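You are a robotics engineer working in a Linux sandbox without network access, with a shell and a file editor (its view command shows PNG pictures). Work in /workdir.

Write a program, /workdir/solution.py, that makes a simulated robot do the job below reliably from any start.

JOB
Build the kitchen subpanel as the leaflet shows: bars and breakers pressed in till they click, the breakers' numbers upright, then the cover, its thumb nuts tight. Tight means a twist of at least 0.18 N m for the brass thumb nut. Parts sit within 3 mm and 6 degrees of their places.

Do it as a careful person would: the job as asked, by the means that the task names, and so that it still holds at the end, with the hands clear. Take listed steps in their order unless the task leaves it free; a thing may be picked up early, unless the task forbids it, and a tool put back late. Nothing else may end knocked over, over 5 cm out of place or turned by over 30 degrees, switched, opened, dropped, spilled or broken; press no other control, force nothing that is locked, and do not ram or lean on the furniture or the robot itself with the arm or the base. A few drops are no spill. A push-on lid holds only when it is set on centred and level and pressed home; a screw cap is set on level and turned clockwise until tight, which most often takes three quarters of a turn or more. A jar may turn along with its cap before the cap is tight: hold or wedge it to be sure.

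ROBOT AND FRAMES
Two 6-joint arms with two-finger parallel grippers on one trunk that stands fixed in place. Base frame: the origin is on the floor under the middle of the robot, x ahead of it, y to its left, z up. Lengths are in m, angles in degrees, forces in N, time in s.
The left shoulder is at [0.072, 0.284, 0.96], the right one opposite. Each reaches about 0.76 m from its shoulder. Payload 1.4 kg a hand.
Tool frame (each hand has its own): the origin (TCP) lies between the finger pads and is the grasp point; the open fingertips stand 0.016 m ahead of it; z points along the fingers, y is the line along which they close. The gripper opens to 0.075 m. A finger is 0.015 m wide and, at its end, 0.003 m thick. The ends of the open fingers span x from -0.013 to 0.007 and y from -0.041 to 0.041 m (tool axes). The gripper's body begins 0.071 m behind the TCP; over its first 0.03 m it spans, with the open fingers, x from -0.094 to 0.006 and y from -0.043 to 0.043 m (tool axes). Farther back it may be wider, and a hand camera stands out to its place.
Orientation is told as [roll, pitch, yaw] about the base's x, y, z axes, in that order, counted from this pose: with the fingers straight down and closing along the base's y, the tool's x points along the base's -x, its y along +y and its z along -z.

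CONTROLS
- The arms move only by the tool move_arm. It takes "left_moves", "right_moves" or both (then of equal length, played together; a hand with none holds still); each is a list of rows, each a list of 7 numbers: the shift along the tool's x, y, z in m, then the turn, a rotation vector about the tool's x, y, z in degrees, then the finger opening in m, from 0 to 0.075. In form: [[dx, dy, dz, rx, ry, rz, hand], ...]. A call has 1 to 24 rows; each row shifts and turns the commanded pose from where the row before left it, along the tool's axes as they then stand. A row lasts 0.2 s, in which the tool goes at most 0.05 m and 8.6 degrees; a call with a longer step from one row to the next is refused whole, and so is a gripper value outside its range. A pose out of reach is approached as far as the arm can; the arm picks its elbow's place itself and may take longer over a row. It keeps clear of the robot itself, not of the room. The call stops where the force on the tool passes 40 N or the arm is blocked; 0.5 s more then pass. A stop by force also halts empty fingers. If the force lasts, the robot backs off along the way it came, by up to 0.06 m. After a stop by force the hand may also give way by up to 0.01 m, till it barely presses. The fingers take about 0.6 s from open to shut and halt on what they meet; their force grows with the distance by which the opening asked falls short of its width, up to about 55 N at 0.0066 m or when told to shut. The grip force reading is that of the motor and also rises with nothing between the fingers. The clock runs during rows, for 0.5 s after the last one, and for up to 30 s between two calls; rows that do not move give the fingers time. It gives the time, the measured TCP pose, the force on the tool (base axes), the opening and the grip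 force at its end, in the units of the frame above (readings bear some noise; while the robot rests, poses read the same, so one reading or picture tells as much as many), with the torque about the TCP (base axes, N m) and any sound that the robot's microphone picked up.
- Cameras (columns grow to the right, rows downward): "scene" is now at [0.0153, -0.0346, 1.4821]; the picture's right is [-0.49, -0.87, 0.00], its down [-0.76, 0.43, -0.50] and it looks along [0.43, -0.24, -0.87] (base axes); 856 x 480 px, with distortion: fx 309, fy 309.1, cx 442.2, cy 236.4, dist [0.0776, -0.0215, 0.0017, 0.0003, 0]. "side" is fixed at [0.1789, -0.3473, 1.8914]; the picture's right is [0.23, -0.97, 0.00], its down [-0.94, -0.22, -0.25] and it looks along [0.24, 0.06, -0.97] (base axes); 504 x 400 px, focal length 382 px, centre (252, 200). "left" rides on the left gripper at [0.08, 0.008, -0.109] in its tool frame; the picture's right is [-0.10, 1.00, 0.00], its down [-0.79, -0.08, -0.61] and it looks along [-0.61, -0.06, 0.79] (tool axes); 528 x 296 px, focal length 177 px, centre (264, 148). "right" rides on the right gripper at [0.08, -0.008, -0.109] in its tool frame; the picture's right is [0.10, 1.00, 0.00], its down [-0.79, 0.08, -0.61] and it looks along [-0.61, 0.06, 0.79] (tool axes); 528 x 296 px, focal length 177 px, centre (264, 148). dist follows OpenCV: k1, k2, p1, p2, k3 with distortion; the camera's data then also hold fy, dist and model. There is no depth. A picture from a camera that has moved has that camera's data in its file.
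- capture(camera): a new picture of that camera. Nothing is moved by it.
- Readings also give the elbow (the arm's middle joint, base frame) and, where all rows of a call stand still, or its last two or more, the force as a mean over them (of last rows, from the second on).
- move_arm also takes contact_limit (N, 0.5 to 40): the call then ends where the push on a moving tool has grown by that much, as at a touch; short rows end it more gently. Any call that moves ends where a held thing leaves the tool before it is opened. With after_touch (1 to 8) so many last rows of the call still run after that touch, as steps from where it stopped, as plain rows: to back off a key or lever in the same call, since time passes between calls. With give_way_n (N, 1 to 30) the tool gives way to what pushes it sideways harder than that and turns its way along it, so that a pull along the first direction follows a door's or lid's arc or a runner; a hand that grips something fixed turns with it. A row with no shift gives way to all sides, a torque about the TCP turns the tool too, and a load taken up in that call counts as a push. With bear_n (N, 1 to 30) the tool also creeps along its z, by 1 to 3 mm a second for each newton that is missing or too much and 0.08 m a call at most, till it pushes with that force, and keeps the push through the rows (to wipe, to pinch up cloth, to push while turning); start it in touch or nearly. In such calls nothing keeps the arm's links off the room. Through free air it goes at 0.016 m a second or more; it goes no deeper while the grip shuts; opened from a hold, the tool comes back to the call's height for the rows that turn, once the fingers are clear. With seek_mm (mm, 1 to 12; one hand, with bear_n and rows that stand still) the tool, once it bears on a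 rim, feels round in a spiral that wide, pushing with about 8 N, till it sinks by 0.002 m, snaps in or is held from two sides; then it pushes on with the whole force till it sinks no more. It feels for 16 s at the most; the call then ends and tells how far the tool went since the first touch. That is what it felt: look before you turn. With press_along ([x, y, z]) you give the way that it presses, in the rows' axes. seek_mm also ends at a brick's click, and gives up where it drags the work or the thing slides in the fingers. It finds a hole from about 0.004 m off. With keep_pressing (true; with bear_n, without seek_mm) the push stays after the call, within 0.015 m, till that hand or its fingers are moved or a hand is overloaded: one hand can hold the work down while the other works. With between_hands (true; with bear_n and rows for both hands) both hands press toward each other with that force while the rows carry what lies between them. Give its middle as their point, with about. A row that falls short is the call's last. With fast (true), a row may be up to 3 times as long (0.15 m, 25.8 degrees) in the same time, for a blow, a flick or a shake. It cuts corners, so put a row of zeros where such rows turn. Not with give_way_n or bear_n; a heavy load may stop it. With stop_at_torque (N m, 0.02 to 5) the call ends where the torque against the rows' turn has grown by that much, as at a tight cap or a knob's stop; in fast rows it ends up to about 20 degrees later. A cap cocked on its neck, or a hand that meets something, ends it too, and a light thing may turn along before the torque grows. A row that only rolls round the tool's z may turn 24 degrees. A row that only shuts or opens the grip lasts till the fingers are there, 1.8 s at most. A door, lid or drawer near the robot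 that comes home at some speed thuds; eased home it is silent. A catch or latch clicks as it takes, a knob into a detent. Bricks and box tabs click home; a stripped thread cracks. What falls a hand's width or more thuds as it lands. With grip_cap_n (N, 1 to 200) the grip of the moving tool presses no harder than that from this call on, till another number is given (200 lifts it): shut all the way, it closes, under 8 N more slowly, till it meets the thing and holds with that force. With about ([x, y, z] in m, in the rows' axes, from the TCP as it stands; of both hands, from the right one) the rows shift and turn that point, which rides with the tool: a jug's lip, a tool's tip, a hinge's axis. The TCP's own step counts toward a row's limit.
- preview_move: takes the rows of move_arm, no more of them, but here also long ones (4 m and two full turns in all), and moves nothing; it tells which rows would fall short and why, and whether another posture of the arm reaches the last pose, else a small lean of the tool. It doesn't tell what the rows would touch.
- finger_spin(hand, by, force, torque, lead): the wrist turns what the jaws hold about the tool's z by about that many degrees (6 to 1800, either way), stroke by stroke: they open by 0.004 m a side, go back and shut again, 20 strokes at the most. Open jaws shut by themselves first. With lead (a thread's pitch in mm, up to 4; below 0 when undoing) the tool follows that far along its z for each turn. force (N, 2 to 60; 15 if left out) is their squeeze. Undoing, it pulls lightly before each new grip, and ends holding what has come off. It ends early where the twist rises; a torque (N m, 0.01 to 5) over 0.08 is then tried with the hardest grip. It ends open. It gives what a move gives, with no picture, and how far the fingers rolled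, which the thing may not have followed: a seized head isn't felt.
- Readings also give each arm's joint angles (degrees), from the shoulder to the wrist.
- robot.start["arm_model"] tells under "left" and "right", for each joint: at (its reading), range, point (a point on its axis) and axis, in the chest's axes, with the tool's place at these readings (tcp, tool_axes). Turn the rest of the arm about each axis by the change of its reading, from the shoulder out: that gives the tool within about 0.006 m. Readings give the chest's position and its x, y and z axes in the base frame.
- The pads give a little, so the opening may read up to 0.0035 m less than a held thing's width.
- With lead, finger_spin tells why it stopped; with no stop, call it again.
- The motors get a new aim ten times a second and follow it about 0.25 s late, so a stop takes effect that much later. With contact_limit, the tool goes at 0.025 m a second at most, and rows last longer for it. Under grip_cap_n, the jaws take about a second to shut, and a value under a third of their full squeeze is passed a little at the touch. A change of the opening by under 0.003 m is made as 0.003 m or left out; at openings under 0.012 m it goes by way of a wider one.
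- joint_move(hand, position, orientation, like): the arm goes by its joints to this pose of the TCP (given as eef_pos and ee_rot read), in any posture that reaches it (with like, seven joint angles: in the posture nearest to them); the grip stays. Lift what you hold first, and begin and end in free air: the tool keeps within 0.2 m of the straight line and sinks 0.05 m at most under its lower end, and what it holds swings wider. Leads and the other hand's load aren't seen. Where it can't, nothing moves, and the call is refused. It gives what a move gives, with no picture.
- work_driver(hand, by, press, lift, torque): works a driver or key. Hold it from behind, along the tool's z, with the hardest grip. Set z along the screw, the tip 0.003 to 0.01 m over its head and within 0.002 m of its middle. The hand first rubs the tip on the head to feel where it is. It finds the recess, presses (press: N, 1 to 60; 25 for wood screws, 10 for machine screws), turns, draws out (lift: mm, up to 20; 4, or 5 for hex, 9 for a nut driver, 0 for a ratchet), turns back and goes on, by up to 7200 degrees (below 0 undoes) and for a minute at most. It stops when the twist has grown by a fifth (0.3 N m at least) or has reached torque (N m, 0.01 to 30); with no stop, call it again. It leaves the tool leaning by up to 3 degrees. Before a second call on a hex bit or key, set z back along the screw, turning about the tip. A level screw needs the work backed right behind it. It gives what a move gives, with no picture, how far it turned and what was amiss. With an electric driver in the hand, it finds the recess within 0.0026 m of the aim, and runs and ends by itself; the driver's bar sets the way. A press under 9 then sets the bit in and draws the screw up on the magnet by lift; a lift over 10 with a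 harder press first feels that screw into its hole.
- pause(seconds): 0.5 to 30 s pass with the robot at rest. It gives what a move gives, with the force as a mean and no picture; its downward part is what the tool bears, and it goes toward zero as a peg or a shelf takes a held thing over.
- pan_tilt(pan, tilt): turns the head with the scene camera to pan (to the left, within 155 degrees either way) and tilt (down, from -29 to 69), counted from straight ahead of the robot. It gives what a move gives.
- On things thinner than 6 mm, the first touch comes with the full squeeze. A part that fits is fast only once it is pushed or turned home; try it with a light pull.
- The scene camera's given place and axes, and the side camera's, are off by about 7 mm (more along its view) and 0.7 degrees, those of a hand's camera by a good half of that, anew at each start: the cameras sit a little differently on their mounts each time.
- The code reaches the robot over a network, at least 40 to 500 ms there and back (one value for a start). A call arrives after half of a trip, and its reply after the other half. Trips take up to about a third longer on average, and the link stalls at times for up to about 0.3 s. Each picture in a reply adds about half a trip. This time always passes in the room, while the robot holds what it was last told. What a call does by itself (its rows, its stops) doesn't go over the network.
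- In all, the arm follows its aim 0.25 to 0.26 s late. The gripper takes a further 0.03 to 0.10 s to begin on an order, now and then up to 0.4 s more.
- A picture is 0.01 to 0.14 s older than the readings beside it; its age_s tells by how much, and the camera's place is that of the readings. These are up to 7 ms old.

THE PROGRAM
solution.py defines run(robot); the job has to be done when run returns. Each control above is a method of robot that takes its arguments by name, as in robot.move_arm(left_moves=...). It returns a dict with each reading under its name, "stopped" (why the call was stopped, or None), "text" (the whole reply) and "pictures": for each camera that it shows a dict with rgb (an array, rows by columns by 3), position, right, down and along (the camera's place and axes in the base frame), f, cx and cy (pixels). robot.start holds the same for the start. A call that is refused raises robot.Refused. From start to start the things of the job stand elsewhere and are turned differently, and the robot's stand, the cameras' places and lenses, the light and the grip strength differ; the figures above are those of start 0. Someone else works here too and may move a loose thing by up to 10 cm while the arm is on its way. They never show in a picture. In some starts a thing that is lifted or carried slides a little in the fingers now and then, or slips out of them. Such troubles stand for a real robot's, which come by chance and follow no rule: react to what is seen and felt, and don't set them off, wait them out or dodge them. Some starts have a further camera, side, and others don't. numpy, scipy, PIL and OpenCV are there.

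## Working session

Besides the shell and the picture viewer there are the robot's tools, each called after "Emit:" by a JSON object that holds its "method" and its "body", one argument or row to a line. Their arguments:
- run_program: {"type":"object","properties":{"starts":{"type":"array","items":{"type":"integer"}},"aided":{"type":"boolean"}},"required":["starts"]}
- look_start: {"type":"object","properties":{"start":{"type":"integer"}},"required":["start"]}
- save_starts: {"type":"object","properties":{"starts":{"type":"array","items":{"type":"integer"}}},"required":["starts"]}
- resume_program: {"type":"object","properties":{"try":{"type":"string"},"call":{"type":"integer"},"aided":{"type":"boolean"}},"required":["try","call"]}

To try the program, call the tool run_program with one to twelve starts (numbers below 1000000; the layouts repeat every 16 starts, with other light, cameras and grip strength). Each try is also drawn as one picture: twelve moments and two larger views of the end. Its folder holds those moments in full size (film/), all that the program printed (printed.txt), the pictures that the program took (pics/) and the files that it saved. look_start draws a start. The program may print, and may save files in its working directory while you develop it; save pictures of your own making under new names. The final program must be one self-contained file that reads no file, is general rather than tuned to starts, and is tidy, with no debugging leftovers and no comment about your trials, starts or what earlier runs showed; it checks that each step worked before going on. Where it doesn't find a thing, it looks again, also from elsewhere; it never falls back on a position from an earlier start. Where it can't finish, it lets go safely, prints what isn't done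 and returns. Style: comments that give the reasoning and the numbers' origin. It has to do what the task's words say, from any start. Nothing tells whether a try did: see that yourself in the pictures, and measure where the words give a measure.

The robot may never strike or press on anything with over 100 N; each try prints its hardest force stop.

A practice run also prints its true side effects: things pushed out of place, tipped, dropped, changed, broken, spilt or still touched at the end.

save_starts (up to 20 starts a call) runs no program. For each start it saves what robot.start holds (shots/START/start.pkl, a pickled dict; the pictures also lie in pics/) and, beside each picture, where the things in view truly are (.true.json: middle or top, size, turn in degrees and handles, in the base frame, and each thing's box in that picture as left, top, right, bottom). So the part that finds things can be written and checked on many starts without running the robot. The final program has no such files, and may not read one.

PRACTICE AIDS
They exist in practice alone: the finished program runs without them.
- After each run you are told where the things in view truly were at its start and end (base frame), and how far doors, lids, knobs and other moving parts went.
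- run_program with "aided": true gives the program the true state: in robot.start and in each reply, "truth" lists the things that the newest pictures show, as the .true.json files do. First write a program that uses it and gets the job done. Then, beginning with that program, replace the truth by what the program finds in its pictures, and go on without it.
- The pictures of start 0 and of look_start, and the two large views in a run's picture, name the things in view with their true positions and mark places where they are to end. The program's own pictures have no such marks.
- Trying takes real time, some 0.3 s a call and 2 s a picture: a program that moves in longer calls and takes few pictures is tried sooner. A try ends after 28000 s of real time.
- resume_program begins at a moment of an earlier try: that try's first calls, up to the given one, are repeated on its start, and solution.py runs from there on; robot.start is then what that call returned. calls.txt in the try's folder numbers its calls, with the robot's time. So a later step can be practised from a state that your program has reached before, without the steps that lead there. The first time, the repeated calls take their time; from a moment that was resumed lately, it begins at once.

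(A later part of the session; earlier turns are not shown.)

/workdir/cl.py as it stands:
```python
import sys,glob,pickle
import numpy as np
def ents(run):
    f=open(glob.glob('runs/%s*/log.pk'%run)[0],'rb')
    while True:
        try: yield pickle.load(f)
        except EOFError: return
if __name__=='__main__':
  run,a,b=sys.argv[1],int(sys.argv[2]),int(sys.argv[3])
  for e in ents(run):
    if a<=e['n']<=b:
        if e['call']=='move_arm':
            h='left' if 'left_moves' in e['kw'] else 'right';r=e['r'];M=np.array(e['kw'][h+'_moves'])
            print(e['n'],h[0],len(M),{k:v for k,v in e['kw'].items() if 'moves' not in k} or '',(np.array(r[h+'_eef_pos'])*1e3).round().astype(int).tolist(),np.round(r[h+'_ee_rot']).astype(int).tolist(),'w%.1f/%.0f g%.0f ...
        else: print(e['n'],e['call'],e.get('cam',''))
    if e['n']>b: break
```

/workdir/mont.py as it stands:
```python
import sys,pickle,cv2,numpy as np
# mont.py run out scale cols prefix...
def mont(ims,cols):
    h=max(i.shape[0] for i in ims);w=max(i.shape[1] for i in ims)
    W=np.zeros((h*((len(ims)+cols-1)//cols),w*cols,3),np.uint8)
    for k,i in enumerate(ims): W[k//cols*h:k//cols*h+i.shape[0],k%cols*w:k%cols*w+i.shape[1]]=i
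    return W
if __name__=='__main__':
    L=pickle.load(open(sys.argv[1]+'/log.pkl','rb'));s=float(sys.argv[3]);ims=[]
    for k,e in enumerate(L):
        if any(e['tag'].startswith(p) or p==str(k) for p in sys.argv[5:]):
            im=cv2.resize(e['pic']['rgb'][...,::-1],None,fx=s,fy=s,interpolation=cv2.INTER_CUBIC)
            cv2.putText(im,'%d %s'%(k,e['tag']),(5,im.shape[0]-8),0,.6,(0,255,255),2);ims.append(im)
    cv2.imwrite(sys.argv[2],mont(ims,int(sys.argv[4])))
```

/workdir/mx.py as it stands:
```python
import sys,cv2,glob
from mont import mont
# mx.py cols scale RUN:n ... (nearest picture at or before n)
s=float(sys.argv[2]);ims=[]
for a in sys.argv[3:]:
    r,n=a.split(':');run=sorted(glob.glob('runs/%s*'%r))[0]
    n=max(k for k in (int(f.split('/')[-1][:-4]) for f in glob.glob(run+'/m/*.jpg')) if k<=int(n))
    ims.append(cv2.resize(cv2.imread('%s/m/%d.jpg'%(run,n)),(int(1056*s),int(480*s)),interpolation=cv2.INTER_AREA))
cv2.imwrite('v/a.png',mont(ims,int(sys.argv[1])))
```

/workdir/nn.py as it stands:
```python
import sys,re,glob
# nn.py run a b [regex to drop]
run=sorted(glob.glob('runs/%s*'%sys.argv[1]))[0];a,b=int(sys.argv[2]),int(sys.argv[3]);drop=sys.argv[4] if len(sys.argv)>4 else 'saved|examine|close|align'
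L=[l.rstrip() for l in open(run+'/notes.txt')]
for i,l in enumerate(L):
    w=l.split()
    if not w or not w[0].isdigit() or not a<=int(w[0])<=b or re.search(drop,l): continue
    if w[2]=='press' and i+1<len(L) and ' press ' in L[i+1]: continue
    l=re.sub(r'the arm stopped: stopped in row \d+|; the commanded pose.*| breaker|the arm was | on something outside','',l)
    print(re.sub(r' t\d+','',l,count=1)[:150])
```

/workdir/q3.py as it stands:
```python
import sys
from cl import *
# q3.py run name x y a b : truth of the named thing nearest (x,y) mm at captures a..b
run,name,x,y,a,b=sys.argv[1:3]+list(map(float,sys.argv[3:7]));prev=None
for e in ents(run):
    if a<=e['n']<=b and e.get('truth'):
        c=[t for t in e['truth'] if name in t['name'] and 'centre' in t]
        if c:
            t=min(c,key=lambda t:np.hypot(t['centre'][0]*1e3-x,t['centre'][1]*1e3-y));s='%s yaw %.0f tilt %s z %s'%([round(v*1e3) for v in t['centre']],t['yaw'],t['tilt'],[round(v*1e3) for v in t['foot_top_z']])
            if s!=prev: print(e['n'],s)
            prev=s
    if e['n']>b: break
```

```bash
cd /workdir && python ev.py 045 | cut -c1-2300
```

```text
045_start112 42:GRSlz20/70Erx50/50E d 61:GRErx50/50E 71:rake[144-103][-50-173] d 104:drag 116:GRErz50/52E 124:rake[148-175][-175-42] d 157:GRErx70/25U P10* 191:NEUry40/40Urx0/0U d 208:NEUrx0/0U P24* 244:NOMOVEx4 312:FAILED 312:GRSrz60/30Ery40/50Ury20/20U d 331:GREry40/50Ury20/20U d 347:GRUry20/20U d P23* 396:REUry0/0Ury30/30U d 416:REUry30/30U d P14* 456:REUrx0/0Ury20/20U d 473:REUry20/20U P15* 523:RESrx0/0Srx50/40Ury20/20U d 541:RESrx50/40Ury20/20U d 561:REUry20/20U P24* 595:BLUry20/20U P23* 678:MEND P14* 690:BLUry20/20U P15* 736:drag 747:BLSrz50/50Srx50/40Ury20/20U d 767:BLSrx50/40Ury20/20U d 784:BLUry20/20U d P24* 821:WHSrx50/40Ury20/20U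 d 838:WHUry20/20U P14* 883:drag 894:WHSrz50/50Srx50/40Ury20/20U d 914:WHSrx50/40Ury20/20U d 931:WHUry20/20U P15* 974:end 

045_start114 40:GRUrx20/25U P16 83:NOTFAST P16 101:NOTFAST P23* 116:NEUlx10/10U P15* 161:NEUlx20/20Urx10/10U d 180:NEUrx10/10U P24* 225:GRSrz0/0Srx30/60Uly30/30U d 242:GRSrx30/60Uly30/30U d 259:GRUly30/30U d P22* 298:RESlx50/40Uly20/20U d 315:REUly20/20U dx2 P23* 360:RESrz50/40Ery50/40Ury30/30U s d 379:REEry50/40Ury30/30U d 398:REUry30/30U P22* 457:BLSrz10/10S d 475:WHSrz30/60E 483:rake[113-193][-95-73] d 511:RESrx0/0Srx30/60Ury30/30U d 532:RESrx30/60Ury30/30U d 550:REUry30/30U P22* 594:BLSrx30/60Uly20/20U d 614:BLUly20/20U P29* 667:BLSrx50/40Ury20/20U d 685:BLUry20/20U P15* 728:BLSrz0/0Srx50/40Ury20/20U d 745:BLSrx50/40Ury20/20U d 761:BLUry20/20U d P29* 807:WHSlx50/40Uly30/30U 812:replan 812:WHSrx30/60Uly20/20U 818:replan 818:WHSrx50/40Uly30/30U d 836:WHUly30/30U P28 890:NOTFAST P28 907:NOTFASTx2 919:WHUlx30/30Uly30/30U 930:!fingers missed 935:NOTFAST 935:WHUlx20/20Uly30/30U 938:replan P27 955:NOTFAST P28 968:NOTFAST P27 983:NOTFAST P29 1000:NOTFAST 1000:WHUlx39/40Uly30/30U 1010:NOMOVE 1027:WHUlx31/30Uly30/30U d 1049:WHUly30/30U P28* 1102:WHSrx30/60Ury20/20U d 1120:WHUry20/20U P14* 1168:COUlx25/25U d 1205:coverx2 1208:THUly35/35U dx8 1453:turned2180 True 1456:THUry35/35U dx2 1581:turned2175 True 1584:THUly0/0U dx2 1692:turned2170 True 1695:THUry0/0U dx2 

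045_start115 44:GRSrz20/70Erx40/55E d 67:GRErx40/55E 75:rake[1856][-32-238] d 115:GRErx30/60E 125:rake[200-88][-42-79] d 157:GRErz50/52E 169:rake[179-137][-57-106] d 202:GRErx70/25U P16* 246:NESrz30/60Erx50/40Urx10/11U d 269:NEErx50/40Urx10/11U d 285:NEUrx10/11U P24* 324:REUry30/30U d 345:NESrz50/40Erx50/40Urx0/0U d 364:NEErx50/40Urx0/0U d 382:NEUrx0/0U 441:!bar doesn't find its pocket d 452:NEUrx0/0U P24* 507:GRSrz50/50Srx50/40Ury30/30U d 532:GRSrx50/40Ury30/30U d 553:GRUry30/30U d P22* 598:MEND P28 616:REUly0/0Uly30/30U d 635:REUly30/30U d P21* 683:RESrx0/0Srx50/40Ury20/20U d 702:RESrx50/40Ury20/20U d 725:REUry20/20U P15* 766:dragx2 789:RESrx50/40Ury20/20U d 807:REUry20/20U P14* 855:BLSrx0/0Srx50/40Ury30/30U 864:BLSrx10/10Srx50/40Ury30/30U d 887:BLSrx50/40Ury30/30U d 912:BLUry30/30U P21* 1010:MEND P21* 1026:BLSrx0/0Srx50/40Ury20/20U 1030:replan 1030:BLSrx0/0Srx50/40Ury20/20U d 1047:BLSrx50/40Ury20/20U 1051:replan 1051:BLSrx50/40Ury20/20U d 1070:BLUry20/20U P23* 1122:drag 1133:BLSrz10/10Srx50/40Ury20/20U d 1155:BLSrx50/40Ury20/20U d 1173:BLUry20/20U dx2 P24* 1230:WHSrx50/40Ury30/30U d 1249:WHUry30/30U P22* 1296:WHSrx30/60Ury20/20U 1299:replan 1299:WHSrx30/60Ury20/20U d 1318:WHUry20/20U P15* 1366:COUlx0/0Urx25/25Urx15/15U d 1385:COUrx25/25Urx15/15U d 1410:COUrx15/15U dx3 1513:coverx2 1516:THUly40/40U dx2 1724:turned2180 True 1727:THUry30/30U dx2 

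045_start116 40:GRSrz30/60Erx70/23U d 58:GRErx70/23U P8* 92:NEUrx20/20U P23* 132:NESrz30/60Erx50/40Urx0/0U d 150:NEErx50/40Urx0/0U dx2 176:NEUrx10/10U P24* 212:drag 224:WHUry60/30Erz40/48E d 241:WHErz40/48E 251:rake[156-129][-31-147] 266:!stopped in row 20 (right hand):  274:NOMOVE 291:GRSrz50/50Srx50/40Ury30/30U d 310:GRSrx50/40Ury30/30Ux2 d 337:GRUry30/30U dx3 399:NOTFAST P22* 413:RESrz50/50Srx30/60Uly30/30U d 430:RESrx30/60Uly30/30U d 451:REUly30/30U d P23* 487:RESrx0/0Srx50/40Ury20/20U d 507:RESrx50/40Ury20/20U d 525:REUry20/20U P23* 568:drag 579:RESrx50/40Ury20/20U d 597:REUry20/20U P14* 636:BLUry30/30Uly30/30U d 656:BLUly30/30U P22* 704:BLSrx50/40Ury20/20U d 723:BLUry20/20U P15* 806:BLSrx0/0Srx50/40Ury20/20U d s d 831:BLSrx30/60Ury20/20U d 849:BLUry20/20U d P24* 888:WHSrx30/60Uly30/30U d 906:WHUly30/30U P21* 962:WHSrz0/0Srx50/40Ury20/20U d 981:WHSrx50/40Ury20/20U d 998:WHUry20/20U P24* 1040:COUlx20/20Urx30/30Urx25/25U d 1058:COUrx50/50Urx20/20U s d 1089:COUrx15/15U d 1130:coverx2 1133:THUly35/35U dx4 1309:turned2180 True 1312:THUry35/35U dx2 1356:!stopped in row 4 (right hand): t 1385:!stopped in row 21 (right hand):  1430:!stopped in row 4 (right hand): t 1476:turned2205 True 1479:THUly0/0U dx2 1606:turned2160 True 1609:THUry0/0U dx2 1715:turned2175 True 1720:end 

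045_start119 42:drag 53:REUry40/50Erz60/64E d 73:REErz60/64E 81:rake[149-179][-126-204] 82:!stopped in row 4 (right hand): t 124:REUrx40/50Srz30/64E d 141:BLSrz50/40Erz60/64E s d 159:BLErz60/64E 169:rake[149-179][-126-204] d 210:GRSlz70/20Elx60/36U d 231:GRElx60/36U s P14 268:NOTFAST P30 284:NOTFAST 284:GRUlx50/50Ulx20/25U 287:replan P14 300:NOTFASTx2 310:GRElz41/50Elx60/36U 353:NOMOVEx4 417:FAILED 417:NESly60/30Ulx0/0U d 437:NEUlx0/0U 451:!stopped in row 11 (left hand): t 459:NESlz10/10Sly50/40Ulx0/0U d 477:NESly60/30Ulx0/0U d 494:NEUlx0/0U P15* 542:NESrz40/40Slz30/60Elx40/50Ulx10/11U 554:dragx2 579:NESrz40/40Srz30/60Erx40/50Ulx10/11U 590:NEErz50/50Elx40/50Ulx10/11U 593:replan 593:NESrz50/40Erx50/40Ulx10/11U 604:NEErx50/40Ulx10/11U 615:NEErz25/20Elx40/50Ulx10/11U 618:replan 618:NESrz40/40Sly50/40Ulx10/11U d 641:NESry60/30Ulx10/11U d 658:NEUlx10/11U P23* 706:GRUry30/30Uly20/20U 716:GRUrx20/20Uly20/20U d 737:GRUly20/20U 753:!grasp doesn't suit place d 766:GRUly20/20U d 804:NOTFAST P15* 820:NOMOVEx4 1023:FAILED 1024:end 

045_start120 47:GRSrz30/60Erx50/65E d 64:GRErx50/65E 73:rake[157-63][-31-85] d 104:GRSrz50/50S 113:!stopped in row 6 (right hand): t 123:GRErx40/55E 131:rake[153-124][-24-148] d 162:GRErx60/38U P8 204:NOTFAST P10 221:NOTFASTx2 232:NOMOVEx4 309:FAILED 309:NESrz30/60Erx50/40Ulx20/20U d 328:NEErx50/40Ulx20/20U d 346:NEUlx20/20U 411:!bar doesn't find its pocket d 422:NEUlx20/20U P13* 467:NESrz40/50Erx50/40Urx10/11U d 488:NEErx50/40Urx10/11U d 508:NEUrx10/11U P15* 551:GRSrz61/0Ery50/40U d 570:GREry50/40U dx4 648:!breaker doesn't find its pla d 662:GREry50/40U dx4 737:!breaker doesn't find its pla d 749:GREry50/40U dx2 sx2 d sx2 d 835:!breaker doesn't find its pla d 846:GREry50/40U dx4 903:!breaker doesn't find its pla d 916:GREry50/40U dx4 963:!breaker doesn't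 find its pla d 976:GREry50/40U dx4 1028:!breaker doesn't find its pla d 1041:GREry50/40U dx4 1098:!breaker doesn't find its pla d 1112:GREry50/40U dx4 1175:!breaker doesn't find its pla d 1189:GREry50/40U dx4 1255:!breaker doesn't find its pla d 1269:GREry50/40U dx4 1349:!breaker doesn't find its pla d 1361:GREry50/40U dx4 1440:!breaker doesn't find its pla d 1452:GREry50/40U dx4 1529:!breaker doesn't find its pla d 1542:GREry50/40U dx4 1629:!breaker doesn't find its pla s d 1643:GREry50/40U dx4 1716:!breaker doesn't find its pla d 1729:GREry50/40U dx4 1780:!breaker doesn't find its pla d 1792:GREry50/40U dx4 1854:!breaker doesn't find its pla d 1866:GREry50/40U dx4 1937:!breaker doesn't find its pla d 1950:GREry50/40U dx4 2018:!breaker doesn't find its pla d 2031:GREry30/60U dx4 2102:!breaker doesn't find its pla d 2115:GREry50/40U dx4 2197:!breaker doesn't find its pla d 2210:GREry30/60U dx4 2284:!breaker doesn't find its pla d 2295:GREry50/40U dx3 

045_start121 40:drag 51:GRSrx50/40U s d 71:drag 72:!no clear way for arm 74:drag 85:RESlz50/50S d 103:GRSlz30/60Elz40/48E d 122:GRElz40/48E 130:rake[132-49][21-269] d 167:GRElx70/21U P24* 203:NOMOVE 222:NESlz30/60Elx50/40Ulx0/0U d 239:NEElx50/40Ulx0/0U d 258:NEUlx0/0U P24* 308:GRUry0/0Ury40/50Elz30/41E d 325:GRUry40/50Elz30/41E d 342:GREry50/40U d 361:GRUry40/50Elz30/41E d 380:GREry50/40U d 397:GRUry40/50Elz30/41E d 417:GREry50/40U d 434:GRUry40/50Elz30/41E d 457:GREry50/40U d 475:GRUry40/50Elz30/41E d 491:GREry50/40U d 509:GRUry40/50Elz30/41E d 530:GREry50/40U d 548:GRUry40/50Elz30/41E d 566:GREry50/40U d 584:GRUry40/50Elz30/41E d 601:GREry50/40U d 625:GRUry40/50Elz30/41E d 644:GREry50/40U d 661:GRUry40/50Elz30/41E d 681:GREry50/40U d 700:GRUry40/50Elz30/41E d 720:GREry50/40U d 737:GRUry40/50Elz30/41E d 756:GREry50/40U d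 774:GRUry40/50Elz30/41E d 794:GREry50/40U d 812:GRUry40/50Elz30/41E d 828:GREry50/40U d 846:GRUry40/50Elz30/41E d 863:GREry50/40U d 886:GRUry40/50Elz30/41E d 907:GREry50/40U d 924:GRUry40/50Elz30/41E d 943:GREry50/40U d 962:GRUry40/50Elz30/41E d 983:GREry50/40U d 1000:GRUry40/50Elz30/41E d 1017:GREry50/40U d 1036:GRUry40/50Elz30/41E d 1054:GREry50/40U d 1071:GRUry40/50Elz30/41E d 1091:GREry50/40U d 1111:GRUry40/50Elz30/41E d 1130:GREry50/40U d 1147:GRUry40/50Elz30/41E d 1164:GREry50/40U d 1183:GRUry40/50Elz30/41E d 1202:GREry50/40U d 1219:GRUry40/50Elz30/41E d 1235:FAILED 1235:GREry50/40U s d 1255:GRUry40/50Elz30/41E d 1275:GREry50/40U d 1291:GRUry40/50Elz30/41E d 1308:GREry50/40U d 1327:GRUry40/50Elz30/41E d 1346:GREry50/40U d 1362:GRUry40/50Elz30/41E d 1381:GREry50/40U d 1400:GRUry40/50Elz30/41E d 1420:GREry50/40U d 1436:GRUry40/50Elz30/41E d 1453:GREry50/40U d 1470:GRUry40/50Elz30/41E d 1490:GREry50/40U d 1508:GRUry40/50Elz30/41E d 1525:GREry50/40U d 1546:GRUry40/50Elz30/41E d 1564:GREry50/40U d 1582:GRUry40/50Elz30/41E d 1599:GREry50/40U d 1618:GRUry40/50Elz30/41E d 1637:GREry50/40U d 1656:GRUry40/50Elz30/41E d 1673:GREry50/40U d 1691:GRUry40/50Elz30/41E d 1708:GREry50/40U d 1729:GRUry40/50Elz30/41E d 1749:GREry50/40U d 1767:GRUry40/50Elz30/41E d 1789:GREry50/40U d 1808:GRUry40/50Elz30/41E d 1828:GREry50/40U d 1847:GRUry40/50Elz30/41E d 1863:GREry50/40U d 1883:GRUry40/50Elz30/41E d 1905:GREry50/40U d 1923:GRUry40/50Elz30/41E d 1939:GREry5

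045_start122 40:drag 51:GRUrx40/50Erz70/71E d 69:GRErz70/71E 78:rake[165-116][-99-151] d 113:GRErx60/36U P11* 164:NEUrx10/11U P24* 208:NESry50/40Urx10/10U d 227:NEUrx10/10U P24* 266:GRSrz50/50Srx40/50Ury30/30U d 285:GRSrx40/50Ury30/30U d 307:GRUry30/30U dx3 P22* 377:RESrz10/10Srx30/60Uly30/30U d 396:RESrx30/60Uly30/30U d 420:REUly30/30U dx2 474:NOTFAST P26* 494:drag 507:WHSrz10/10S d 525:drag 538:RESrz10/10Srx50/40Ury20/20U d 555:RESrx50/40Ury20/20U d 572:REUry20/20U P29 619:NOTFAST P29* 632:dragx4 667:RESrz10/10Srx50/40Ury20/20U d 684:RESrx50/40Ury20/20U d 700:REUry20/20U P23* 756:BLSrx30/60Ury30/30U d 774:BLUry30/30U 832:NOTFAST P22* 846:BLSrz10/10Srx50/40Ury20/20U d 862:BLSrx50/40Ury20/20U d 879:BLUry20/20U P14* 925:BLSrz10/10Srx50/40Ury20/20U d 946:BLSrx50/40Ury20/20U d 965:BLUry20/20U d P15* 1002:WHSrx50/40Ury30/30U d 1019:WHUry30/30U P27* 1064:WHSrz0/0Srx50/40Ury20/20U d 1081:WHSrx50/40Ury20/20U d 1097:WHUry20/20U P15* 1150:COUlx25/25Urx40/40Urx15/15U d 1169:COUrx40/40Urx15/15U d 1197:COUrx15/15U d 1230:coverx2 1233:THUly45/45U dx4 1478:turned2175 True 1481:THUry30/30U dx2 1614:turned2185 True 1617:THUly15/15U dx2 1718:turned2175 True 1721:THUry0/0U dx2 1842:turned2180 True 1847:end 

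045_start123 38:GRUry30/30U d 57:WHUry10/10Uly40/50Erz40/57E d 77:WHUly40/50Erz40/57E d 98:WHErz40/57E 109:rake[170-130][-54-140] d 139:WHEry30/30Erz40/48E d 156:WHErz40/48E 164:rake[160-140][-61-170] 173:!stopped in row 7 (right hand): t d 184:BLUry30/30Urx60/61U d 204:BLUrx60/61U 213:rake[160-140][-61-170] d 246:BLSrz0/0S d 266:BLSrz10/10S d 282:BLSrz20/70E d 303:BLUry0/0Ury40/50Erz40/48E d 323:BLUry40/50Erz40/48E d 340:BLErz40/48E 348:rake[142-183][-88-121] d 379:GRSrz30/30Srz30/60Elx60/36U d 398:GRSrz20/70Elx60/36U d 415:GRElx60/36U P8* 457:NESrz30/60Erx40/50Ulx10/10U d 479:NEErx40/50Ulx10/10U d 497:NEUlx10/10U P24* 540:NESlz30/60Elx50/40Urx20/20U d 558:NEElx50/40Urx20/20Ux2 d 586:NEUrx20/20U P24* 630:GRUry20/20Uly30/30U d 647:GRUly30/30U dx2 P22* 708:RESrx0/0Srx30/60Uly20/20U d 727:RESrx30/60Uly20/20U d 745:REUly20/20U dx2 P14* 801:drag 813:RESrx50/40Ury30/30U d 834:REUry30/30U P14* 874:drag 889:REUry50/50Ury30/30U d 913:REUry30/30U P14* 960:BLEry50/40Ury20/20Uly20/20U d 976:BLUry20/20Uly20/20U d 996:BLUly20/20U P15* 1045:BLSrx0/0Srx50/40Ury30/30U d 1063:BLSrx50/40Ury30/30U d 1083:BLUry30/30U P22* 1130:BLEry30/30Ely50/40Ury20/20U d 1148:BLEly50/40Ury20/20U d 1165:BLUry20/20U d P24* 1202:WHSrz0/0Srx50/40Uly30/30U d 1219:WHSrx50/40Uly30/30U d 1235:WHUly30/30U P14* 1276:WHSlx0/0Srx50/40Ury30/30U d 1293:WHSrx50/40Ury30/30U d 1311:WHUry30/30U P14* 1349:COUlx30/30U d 1392:coverx2 1395:THUly35/35U dx4 1576:turned2170 True 1579:THUry35/35U dx2 1712:turned2185 True 1715:THUly0/0U dx4 1847:turned2190 True 1850:THUry0/0U dx3 


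045_start125 39:RESrz10/10S d s d 63:GRUlx40/50Erz60/64E 72:!stopped in row 2 (left hand): th 80:GRSrz0/0Srz30/64E d 97:GRSrz30/64E 106:rake[140-178][-154-93] d 140:GRSrz30/60Elx70/23U d 161:GRElx70/23U P10* 208:NEUly40/40Ulx10/10U d 226:NEUlx10/10U P24* 286:NESrz40/50Elx40/50Ulx10/10U d 306:NEElx40/50Ulx10/10U d 328:NEUlx10/10U P15* 371:GRSrz50/50Srx30/60Uly20/20U d 392:GRSrx50/40Uly20/20U d 410:GRUly20/20U d P29* 466:RESrx0/0Srx30/60Uly20/20U 479:!fingers missed 481:RESrz10/10Srx50/40Uly20/20U d 500:RESrx50/40Uly20/20U d 521:REUly20/20U dx2 P24* 574:RESrz0/0Srx50/40Uly20/20U d 593:RESrx50/40Uly20/20U d 614:REUly20/20U P28* 674:RESrz10/10Srx50/40Uly30/30U d 692:RESrx50/40Uly30/30U d 711:REUly30/30U 730:!grasp doesn't suit place d 742:REUly20/20U P24* 782:BLSrx50/40Uly20/20U d 804:BLUly20/20U P24* 847:BLSrx30/60Uly30/30U d 868:BLUly30/30U P28* 919:BLSrx30/60Ury30/30U d 942:BLUry30/30U d P14* 982:WHSrx0/0Srx30/60Uly20/20U d 999:WHSrx30/60Uly20/20U d 1018:WHUly20/20U P15* 1063:drag 1075:WHSrz10/10Srx50/40Uly30/30U d 1093:WHSrx50/40Uly30/30U d 1112:WHUly30/30U 1170:NOTFASTx2 1173:WHUlx40/40Uly30/30U 1184:NOMOVE 1197:WHUlx30/30Uly30/30U s d 1220:WHUly30/30U P14* 1271:COUlx15/15U sx5 d s 1314:coverx2 1317:THUly25/25U dx2 1440:turned2205 True 1443:THUry40/40U 1446:!right hand out of reach, approac 1448:THUry40/40U 1450:!right hand out of reach, approac 1452:THUry40/40U dx4 1664:turned2180 True 1667:THUly20/20U dx2 1790:turned2175 True 1793:THUly35/35U dx3 
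```

```bash
cd /workdir && F='saved|travel|^\d+ (close|carry)'; python nn.py 045_start120 162 250 "$F" | cut -c1-190; echo; python nn.py 045_start119 231 370 "$F" | cut -c1-190
```

```text
162 find neutral bar True 4 [135 -220 7 62 74 -62]
162 next ground bar 7.3 0.0
162 plan ground bar E[449 -369]-rx60/38-U
165 examine ground bar [1.50] [0.81] [2246] 0 True [-1 0 0 -0 1 0] lead 0.25
165 close located 580 0.63 [0.3 -2.0 0.0] [-0.3 0.7 -0.6]
170 gripped [-1.3 -0.9 0.8 -1.0 -0.6 0.4] w 13.6 of 14.0, open 34 [0 0 40]
171 carry to 13 6.5
173 watch [6.4 -1.4 16.5 -2.1 -0.8 0.0] held 0.92 [-0.7 0.1 -0.4 -0.1 0.8 0.2]  1133 0.70 T[0.2 0.0 -0.3]
178 watch [0.5 0.2 -0.3 -1.2 0.7 0.1] held 0.91 [-0.7 0.1 -0.5 -0.1 0.6 0.2]  1089 0.71 T[-0.7 -0.2 0.6]
185 worked [2.9 -1.8 2.5 2.0]
186 watch [3.3 0.3 -0.4 -0.3 1.2 -0.1] held 0.90 [-0.6 0.1 -0.4 -0.2 0.4 0.0]  969 0.71 T[-0.0 -0.4 0.5]
188 fingertip cost 8.7 [-2 0 24] 20
191 seated [4.6 -1.0 4.8 -7.3 -1.1 1.1] [1.41 0.94 0.74] [0.43 0.23 0.23] True right lean 42 T[-2.4 2.5 1.3]
197 landed [9.4 4.1 -1.2 1.0 -4.5 1.4]
202 press 7.8 [-11 -6 -27] [-4.6 -1.9] [8 9 7 7 10] None
204 NOT FAST ground bar
204 fingertip cost 8.8 [-2 0 24] 20
207 seated [1.1 -2.7 3.2 -6.4 -2.6 3.6] [1.46 1.45 1.27] [0.48 0.40 0.35] True right lean 44 T[-7.5 0.3 2.9]
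216 landed [5.4 2.6 -1.7 1.2 -2.0 -0.9]
219 press 10.2 [-3 -2 -25] [-15.1 -6.8] [10 12 9 10 13] None
221 NOT FAST ground bar
221 fingertip cost 8.8 [-2 0 24] 20
224 seated [-4.0 7.0 -1.6 -0.3 -1.3 -0.2] [-1.11 -0.93 -0.98] [0.15 0.13 0.13] False right lean 44 T[-28.7 -21.0 -8.4]
224 seated [-5.8 4.4 -0.8 -1.6 0.9 -1.9] [-1.15 -0.91 -0.90] [0.20 0.15 0.15] False right lean 44 T[-27.4 -18.7 -9.2]
224 NOT FAST ground bar
232 find ground bar True 5 [41 -15 14 -7 -15 -1]
232 NO MOVE ground bar 1

231 next ground bar 4.5 0.0
231 plan ground bar E[399 7]-lx60/36-U
234 examine ground bar [1.51] [0.89] [1720] 0 True [-2 0 -2 0 -0 0] lead 0.25
234 close located 474 0.51 [0.5 1.4 -1.1] [0.1 0.4 -0.5]
239 gripped [1.5 -0.6 0.2 0.1 0.2 -0.4] w 13.5 of 14.0, open 34 [0 0 40]
240 carry to 9 2.7
242 watch [9.5 -10.3 25.3 -2.3 -2.0 -0.7] held 0.75 [-2.7 0.0 -2.2 0.0 -2.0 -0.0]  1484 0.76 T[-0.6 -0.3 0.3]
247 watch [-1.5 -0.0 -0.9 -0.2 -0.2 0.6] held 0.69 [-2.7 -0.0 -2.1 -0.0 -2.2 0.0]  1343 0.72 T[-0.7 -0.4 -0.5]
254 worked [3.9 -1.4 4.0 2.2]
255 watch [1.9 0.5 2.3 -0.9 0.1 1.0] held 0.69 [-2.5 -0.1 -2.9 -0.1 -2.0 0.1] slid 1307 0.73 T[-0.3 -0.7 1.2]
257 fingertip cost 6.1 [-2 0 24] -15
260 seated [-4.5 0.2 -2.9 -0.5 -0.4 -0.7] [0.61 0.43 0.35] [0.32 0.22 0.25] True left lean 34 T[1.6 -0.3 1.9]
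264 landed [5.8 -0.9 -2.5 0.9 -0.5 -0.4]
266 press 14.0 [1 0 -19] [11.8 10.6] [14 20 10 12 21] stopped in row 8 (left hand): the force on the tool passed its limit at 40 N (the readings are f
268 NOT FAST ground bar
268 fingertip cost 6.1 [-2 0 24] -15
271 seated [-2.8 0.1 -0.7 -0.2 -7.2 -0.2] [0.36 0.29 0.27] [0.35 0.35 0.30] False left lean 34 T[-1.7 -0.1 0.8]
271 seated [-4.3 0.9 1.3 0.9 -9.1 0.8] [0.30 0.24 0.29] [0.41 0.36 0.38] True left lean 34 T[0.2 -0.7 -1.2]
276 landed [-4.5 4.1 -4.0 0.4 0.1 0.0]
282 press 30.0 [15 -5 -21] [8.0 -7.8] [30 18 29 27 15] stopped in row 24 (left hand): the force on the tool passed its limit at 40 N (the readings are
284 NOT FAST ground bar
284 next ground bar 10.0 4.1
284 plan ground bar U[612 89]-lx50/50-U-lx20/25-U
287 examine ground bar [0.87] [0.57] [757] 0 True [-0 3 -1 1 3 -1] lead 0.25
287 replan [-0.4 2.5 -0.7 0.9 2.7 -1.2] inf
287 fingertip cost 5.8 [-2 0 24] -15
290 seated [-4.4 0.2 -2.8 0.8 -6.6 0.8] [0.76 0.58 0.55] [0.42 0.30 0.34] True left lean 34 T[2.7 -0.1 2.9]
297 landed [1.8 -0.6 -1.1 -1.6 -1.0 1.6]
298 press 13.5 [7 1 -20] [15.7 6.4] [14 14 12 13 15] None
300 NOT FAST ground bar
300 fingertip cost 6.1 [-2 0 24] -15
303 seated [-1.2 -0.9 0.3 -0.3 -6.9 -0.5] [0.13 0.06 0.08] [0.32 0.27 0.31] False left lean 34 T[-3.4 -0.2 0.8]
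303 seated [-2.1 -0.8 1.7 -0.1 -9.6 -0.4] [0.14 0.12 0.12] [0.36 0.29 0.32] False left lean 34 T[-1.9 -0.3 -0.6]
303 NOT FAST ground bar
310 find ground bar True 2 [68 16 55 130 -35 -48]
310 next ground bar 6.8 0.1
310 plan ground bar E[610 99]-lz41/50-E-lx60/36-U
313 examine ground bar [0.42] [0.12] [2134] 0 False [2 -0 -5 3 0 2] lead 0.25
313 examine ground bar [0.42] [0.12] [2134] 0 False [2 -0 -5 3 0 2] lead 0.25
320 find ground bar False 3 [-31 -397 50 -74 61 -61]
336 find ground bar False 0
353 find ground bar True 1 [84 -20 14 49 -104 -35]
353 NO MOVE ground bar 1
369 find ground bar True 3 [73 -1 30 -0 -58 0]
369 NO MOVE ground bar 1
```

```bash
cd /workdir && F='saved|travel|^\d+ (close|carry|next)'; python nn.py 045_start124 58 225 "$F" | cut -c1-190; echo; python nn.py 045_start114 40 116 "$F" | cut -c1-190
```

```text
58 next ground bar 4.9 0.0
58 plan ground bar E[389 111]-lx60/34-U
62 examine ground bar [1.46] [0.71] [1899] 0 True [-0 0 2 0 0 0] lead 0.25
62 close located 547 0.49 [0.2 -3.7 -1.5] [-0.1 0.7 -0.1]
67 gripped [0.5 0.8 0.9 -0.8 0.0 0.4] w 13.6 of 14.0, open 34 [0 0 40]
68 carry to 8 3.1
70 watch [5.8 -1.9 27.9 -3.9 -2.1 -0.4] held 0.60 [0.8 -0.1 0.5 -0.3 -2.8 0.4]  1405 0.75 T[0.2 0.1 -0.3]
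73 watch [-1.7 -1.7 -0.6 -0.2 -0.3 0.3] held 0.57 [0.9 -0.0 0.6 -0.2 -2.9 0.3]  1282 0.68 T[-0.2 -1.1 0.1]
78 watch [-0.9 -0.3 1.3 1.3 0.1 -0.0] held 0.58 [0.8 0.1 0.7 -0.0 -2.4 0.1]  1293 0.68 T[-0.1 -1.2 0.3]
83 watch [0.9 -0.9 0.1 1.1 0.5 0.6] held 0.57 [0.8 0.0 0.6 -0.1 -2.4 0.1]  1306 0.69 T[-0.1 -0.6 0.5]
90 worked [2.3 -2.4 2.7 0.2]
91 watch [0.5 -0.3 3.0 0.5 1.1 1.2] held 0.61 [0.7 -0.0 0.5 -0.1 -1.8 0.1]  1245 0.67 T[-0.1 -0.5 0.4]
93 fingertip cost 7.1 [-2 0 24] -20
96 seated [-3.8 0.1 -3.9 0.4 0.5 0.4] [0.63 0.33 0.31] [0.34 0.23 0.23] True left lean 36 T[0.7 -1.1 2.9]
103 landed [6.6 -2.4 -2.5 0.5 -1.2 -0.9]
106 press 10.4 [-1 2 -18] [6.9 15.3] [10 14 8 10 19] None
108 NOT FAST ground bar
108 fingertip cost 7.2 [-2 0 24] -20
111 seated [-0.6 -0.5 -0.9 0.4 -6.3 0.4] [0.30 0.25 0.21] [0.29 0.28 0.26] False left lean 36 T[-4.1 0.6 2.0]
111 seated [-3.4 0.7 2.1 -0.3 -8.8 -0.2] [0.30 0.24 0.20] [0.33 0.27 0.26] False left lean 36 T[-0.7 -0.8 -1.0]
111 NOT FAST ground bar
118 find ground bar True 3 [70 14 51 129 -37 -54]
118 next ground bar 7.0 0.1
118 plan ground bar E[601 13]-rz46/0-E-lx60/36-U
123 examine ground bar [-0.15] [0.30] [1032] 0 False [-0 -2 -5 0 4 0] lead 0.25
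123 examine ground bar [-0.15] [0.30] [1032] 0 False [-0 -2 -5 0 4 0] lead 0.25
131 find ground bar True 2 [77 -1 38 -47 -125 40]
131 next ground bar 7.0 0.1
131 plan ground bar E[608 -1]-rz48/0-E-lx60/36-U
134 examine ground bar [0.52] [0.16] [876] 0 False [-0 0 -1 7 0 -1] lead 0.25
134 examine ground bar [0.52] [0.16] [876] 0 False [-0 0 -1 7 0 -1] lead 0.25
142 find ground bar False 2 [55 -5 74 84 -35 -9]
160 find ground bar True 1 [84 14 -6 -27 -71 12]
160 NO MOVE ground bar 1
177 find ground bar True 3 [71 3 35 4 -52 -1]
177 next ground bar 4.8 inf
177 plan ground bar S[602 5]-lx53/25-U
181 examine ground bar [1.63] [0.79] [1178] 0 True [-4 -2 2 -1 3 3] lead 0.25
185 gripped [-0.6 -1.6 -0.0 0.2 -0.2 -0.2] w 13.2 of 14.0, open 22 [-14 6 12]
186 carry to 8 3.1
188 watch [12.4 -4.3 20.4 -4.5 -3.0 -0.5] held 0.84 [2.5 0.1 -9.1 0.1 -3.9 -0.2] slid 1451 0.70 T[-0.2 -0.7 0.4]
193 watch [-0.2 -0.4 -0.7 -1.7 -0.7 -0.6] held 0.74 [2.5 0.1 -7.8 0.1 -5.9 -0.2] slid 1307 0.68 T[-0.6 0.4 -0.7]
200 worked [0.6 -5.3 -0.0 -2.6]
201 watch [2.6 -2.6 3.2 -2.2 -0.7 -0.3] held 0.84 [2.7 0.1 -8.8 0.1 -5.0 -0.4] slid 1295 0.68 T[-0.9 0.1 0.3]
203 fingertip cost 7.1 [-2 0 24] -20
206 seated [-5.0 1.0 -3.3 0.2 1.6 0.2] [0.57 0.32 0.32] [0.34 0.20 0.21] True left lean 36 T[1.6 -0.9 2.3]
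211 landed [5.3 -3.3 -2.8 -0.6 -0.5 0.9]
212 press 7.7 [1 2 -18] [8.4 13.6] [8 11 6 7 13] None
214 NOT FAST ground bar
214 fingertip cost 7.2 [-2 0 24] -20
217 seated [-1.4 -0.5 0.3 -1.0 -7.3 -0.9] [0.28 0.19 0.17] [0.29 0.26 0.26] False left lean 36 T[-3.1 -0.8 0.8]
217 seated [-6.0 -0.9 4.0 -2.1 -5.9 -2.2] [0.18 0.24 0.23] [0.32 0.27 0.30] False left lean 36 T[1.2 -0.6 -2.9]
217 NOT FAST ground bar
224 find ground bar True 1 [52 5 24 -43 21 -162]
224 NO MOVE ground bar 1

40 missing []
40 next ground bar 5.0 0.0
40 plan ground bar U[383 -96]-rx20/25-U
43 examine ground bar [1.64 0.48 0.48 0.50 0.50] [0.97 0.42 0.42 0.31 0.31] [1580] 0 True [-0 -0 0 0 0 0] lead 0.25
43 close located 1251 0.71 [0.5 1.5 -0.2] [0.0 0.1 -0.0]
47 gripped [0.8 -0.8 0.6 0.1 0.1 -0.3] w 13.4 of 14.0, open 34 [0 0 20]
48 carry to 8 2.9
50 watch [2.2 1.8 17.5 -0.5 -1.0 -0.2] held 0.87 [-0.1 -0.0 0.0 -0.0 0.4 -0.2]  1307 0.67 T[-0.4 0.1 0.1]
55 watch [-0.2 -0.2 0.9 -1.0 0.2 -0.8] held 0.84 [-0.0 -0.0 0.1 -0.0 0.3 -0.1]  1290 0.67 T[0.1 -0.3 -0.4]
63 worked [4.8 -1.2 4.4 4.7]
64 watch [2.9 1.9 4.0 1.1 0.0 -0.6] held 0.88 [-0.2 -0.0 0.1 -0.1 0.5 0.1]  1264 0.61 T[-0.3 0.3 -0.4]
66 fingertip cost 7.2 [-2 0 24] 20
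69 seated [1.6 0.0 1.0 0.2 -3.1 0.3] [1.52 1.29 1.21] [0.74 0.58 0.62] True right lean 36 T[-1.0 0.0 -0.0]
76 landed [0.9 1.4 -0.7 -0.1 -0.9 -0.4]
81 press 15.8 [1 -1 -24] [1.2 1.3] [16 24 12 15 26] stopped in row 17 (right hand): blocked (hand)
83 NOT FAST ground bar
83 fingertip cost 7.3 [-2 0 24] 20
86 seated [1.5 -0.1 1.4 -0.0 -2.3 0.1] [1.48 1.24 1.16] [0.73 0.57 0.60] True right lean 36 T[-1.0 0.1 -0.4]
94 landed [1.3 -0.3 -1.5 1.4 0.4 -1.3]
99 press 16.0 [0 0 -24] [0.8 4.3] [16 24 12 15 26] stopped in row 24 (right hand): blocked (hand)
101 NOT FAST ground bar
101 fingertip cost 7.3 [-2 -5 24] 30
104 seated [1.5 0.7 1.0 0.5 -3.0 0.9] [1.48 1.25 1.14] [0.67 0.55 0.55] True right lean 38 T[-0.8 -0.6 -0.0]
109 landed [-1.7 -0.9 -1.2 0.7 -0.4 0.7]
114 press 22.6 [3 5 -24] [2.9 1.7] [23 27 15 20 28] stopped in row 17 (right hand): blocked (hand)
116 next neutral bar 2.0 0.0
116 plan neutral bar U[380 28]-lx10/10-U
```

```bash
cd /workdir && python q3.py 045_start119 ground 612 100 240 305 | head -30; python q3.py 045_start124 ground 612 0 85 125 | head;  python q3.py 045_start120 ground 668 -50 175 230 | head; python mx.py 3 0.6 045_start119:255 045_start119:260 045_start119:271 045_start124:91 045_start124:96 045_start124:111 045_start120:186 045_start120:191 045_start120:207
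```

```text
242 [622, 90, 793] yaw 89 tilt 19 z [776, 809]
247 [615, 99, 778] yaw 90 tilt 17 z [764, 792]
255 [615, 100, 771] yaw 91 tilt 17 z [756, 786]
260 [615, 100, 765] yaw 90 tilt 67 z [754, 776]
271 [612, 100, 766] yaw 90 tilt 51 z [753, 779]
287 [615, 100, 766] yaw 90 tilt 80 z [757, 775]
303 [612, 99, 767] yaw 90 tilt 46 z [753, 780]
91 [614, -1, 771] yaw 92 tilt 15 z [756, 786]
96 [615, -1, 765] yaw 90 tilt 67 z [754, 776]
111 [612, 0, 767] yaw 90 tilt 45 z [753, 780]
178 [665, -49, 780] yaw -90 tilt 24 z [765, 794]
186 [665, -50, 768] yaw -90 tilt 23 z [754, 781]
191 [670, -47, 772] yaw -73 tilt 0 z [760, 784]
207 [661, -51, 772] yaw -72 tilt 0 z [760, 784]
224 [635, -64, 756] yaw -90 tilt 53 z [743, 769]
```

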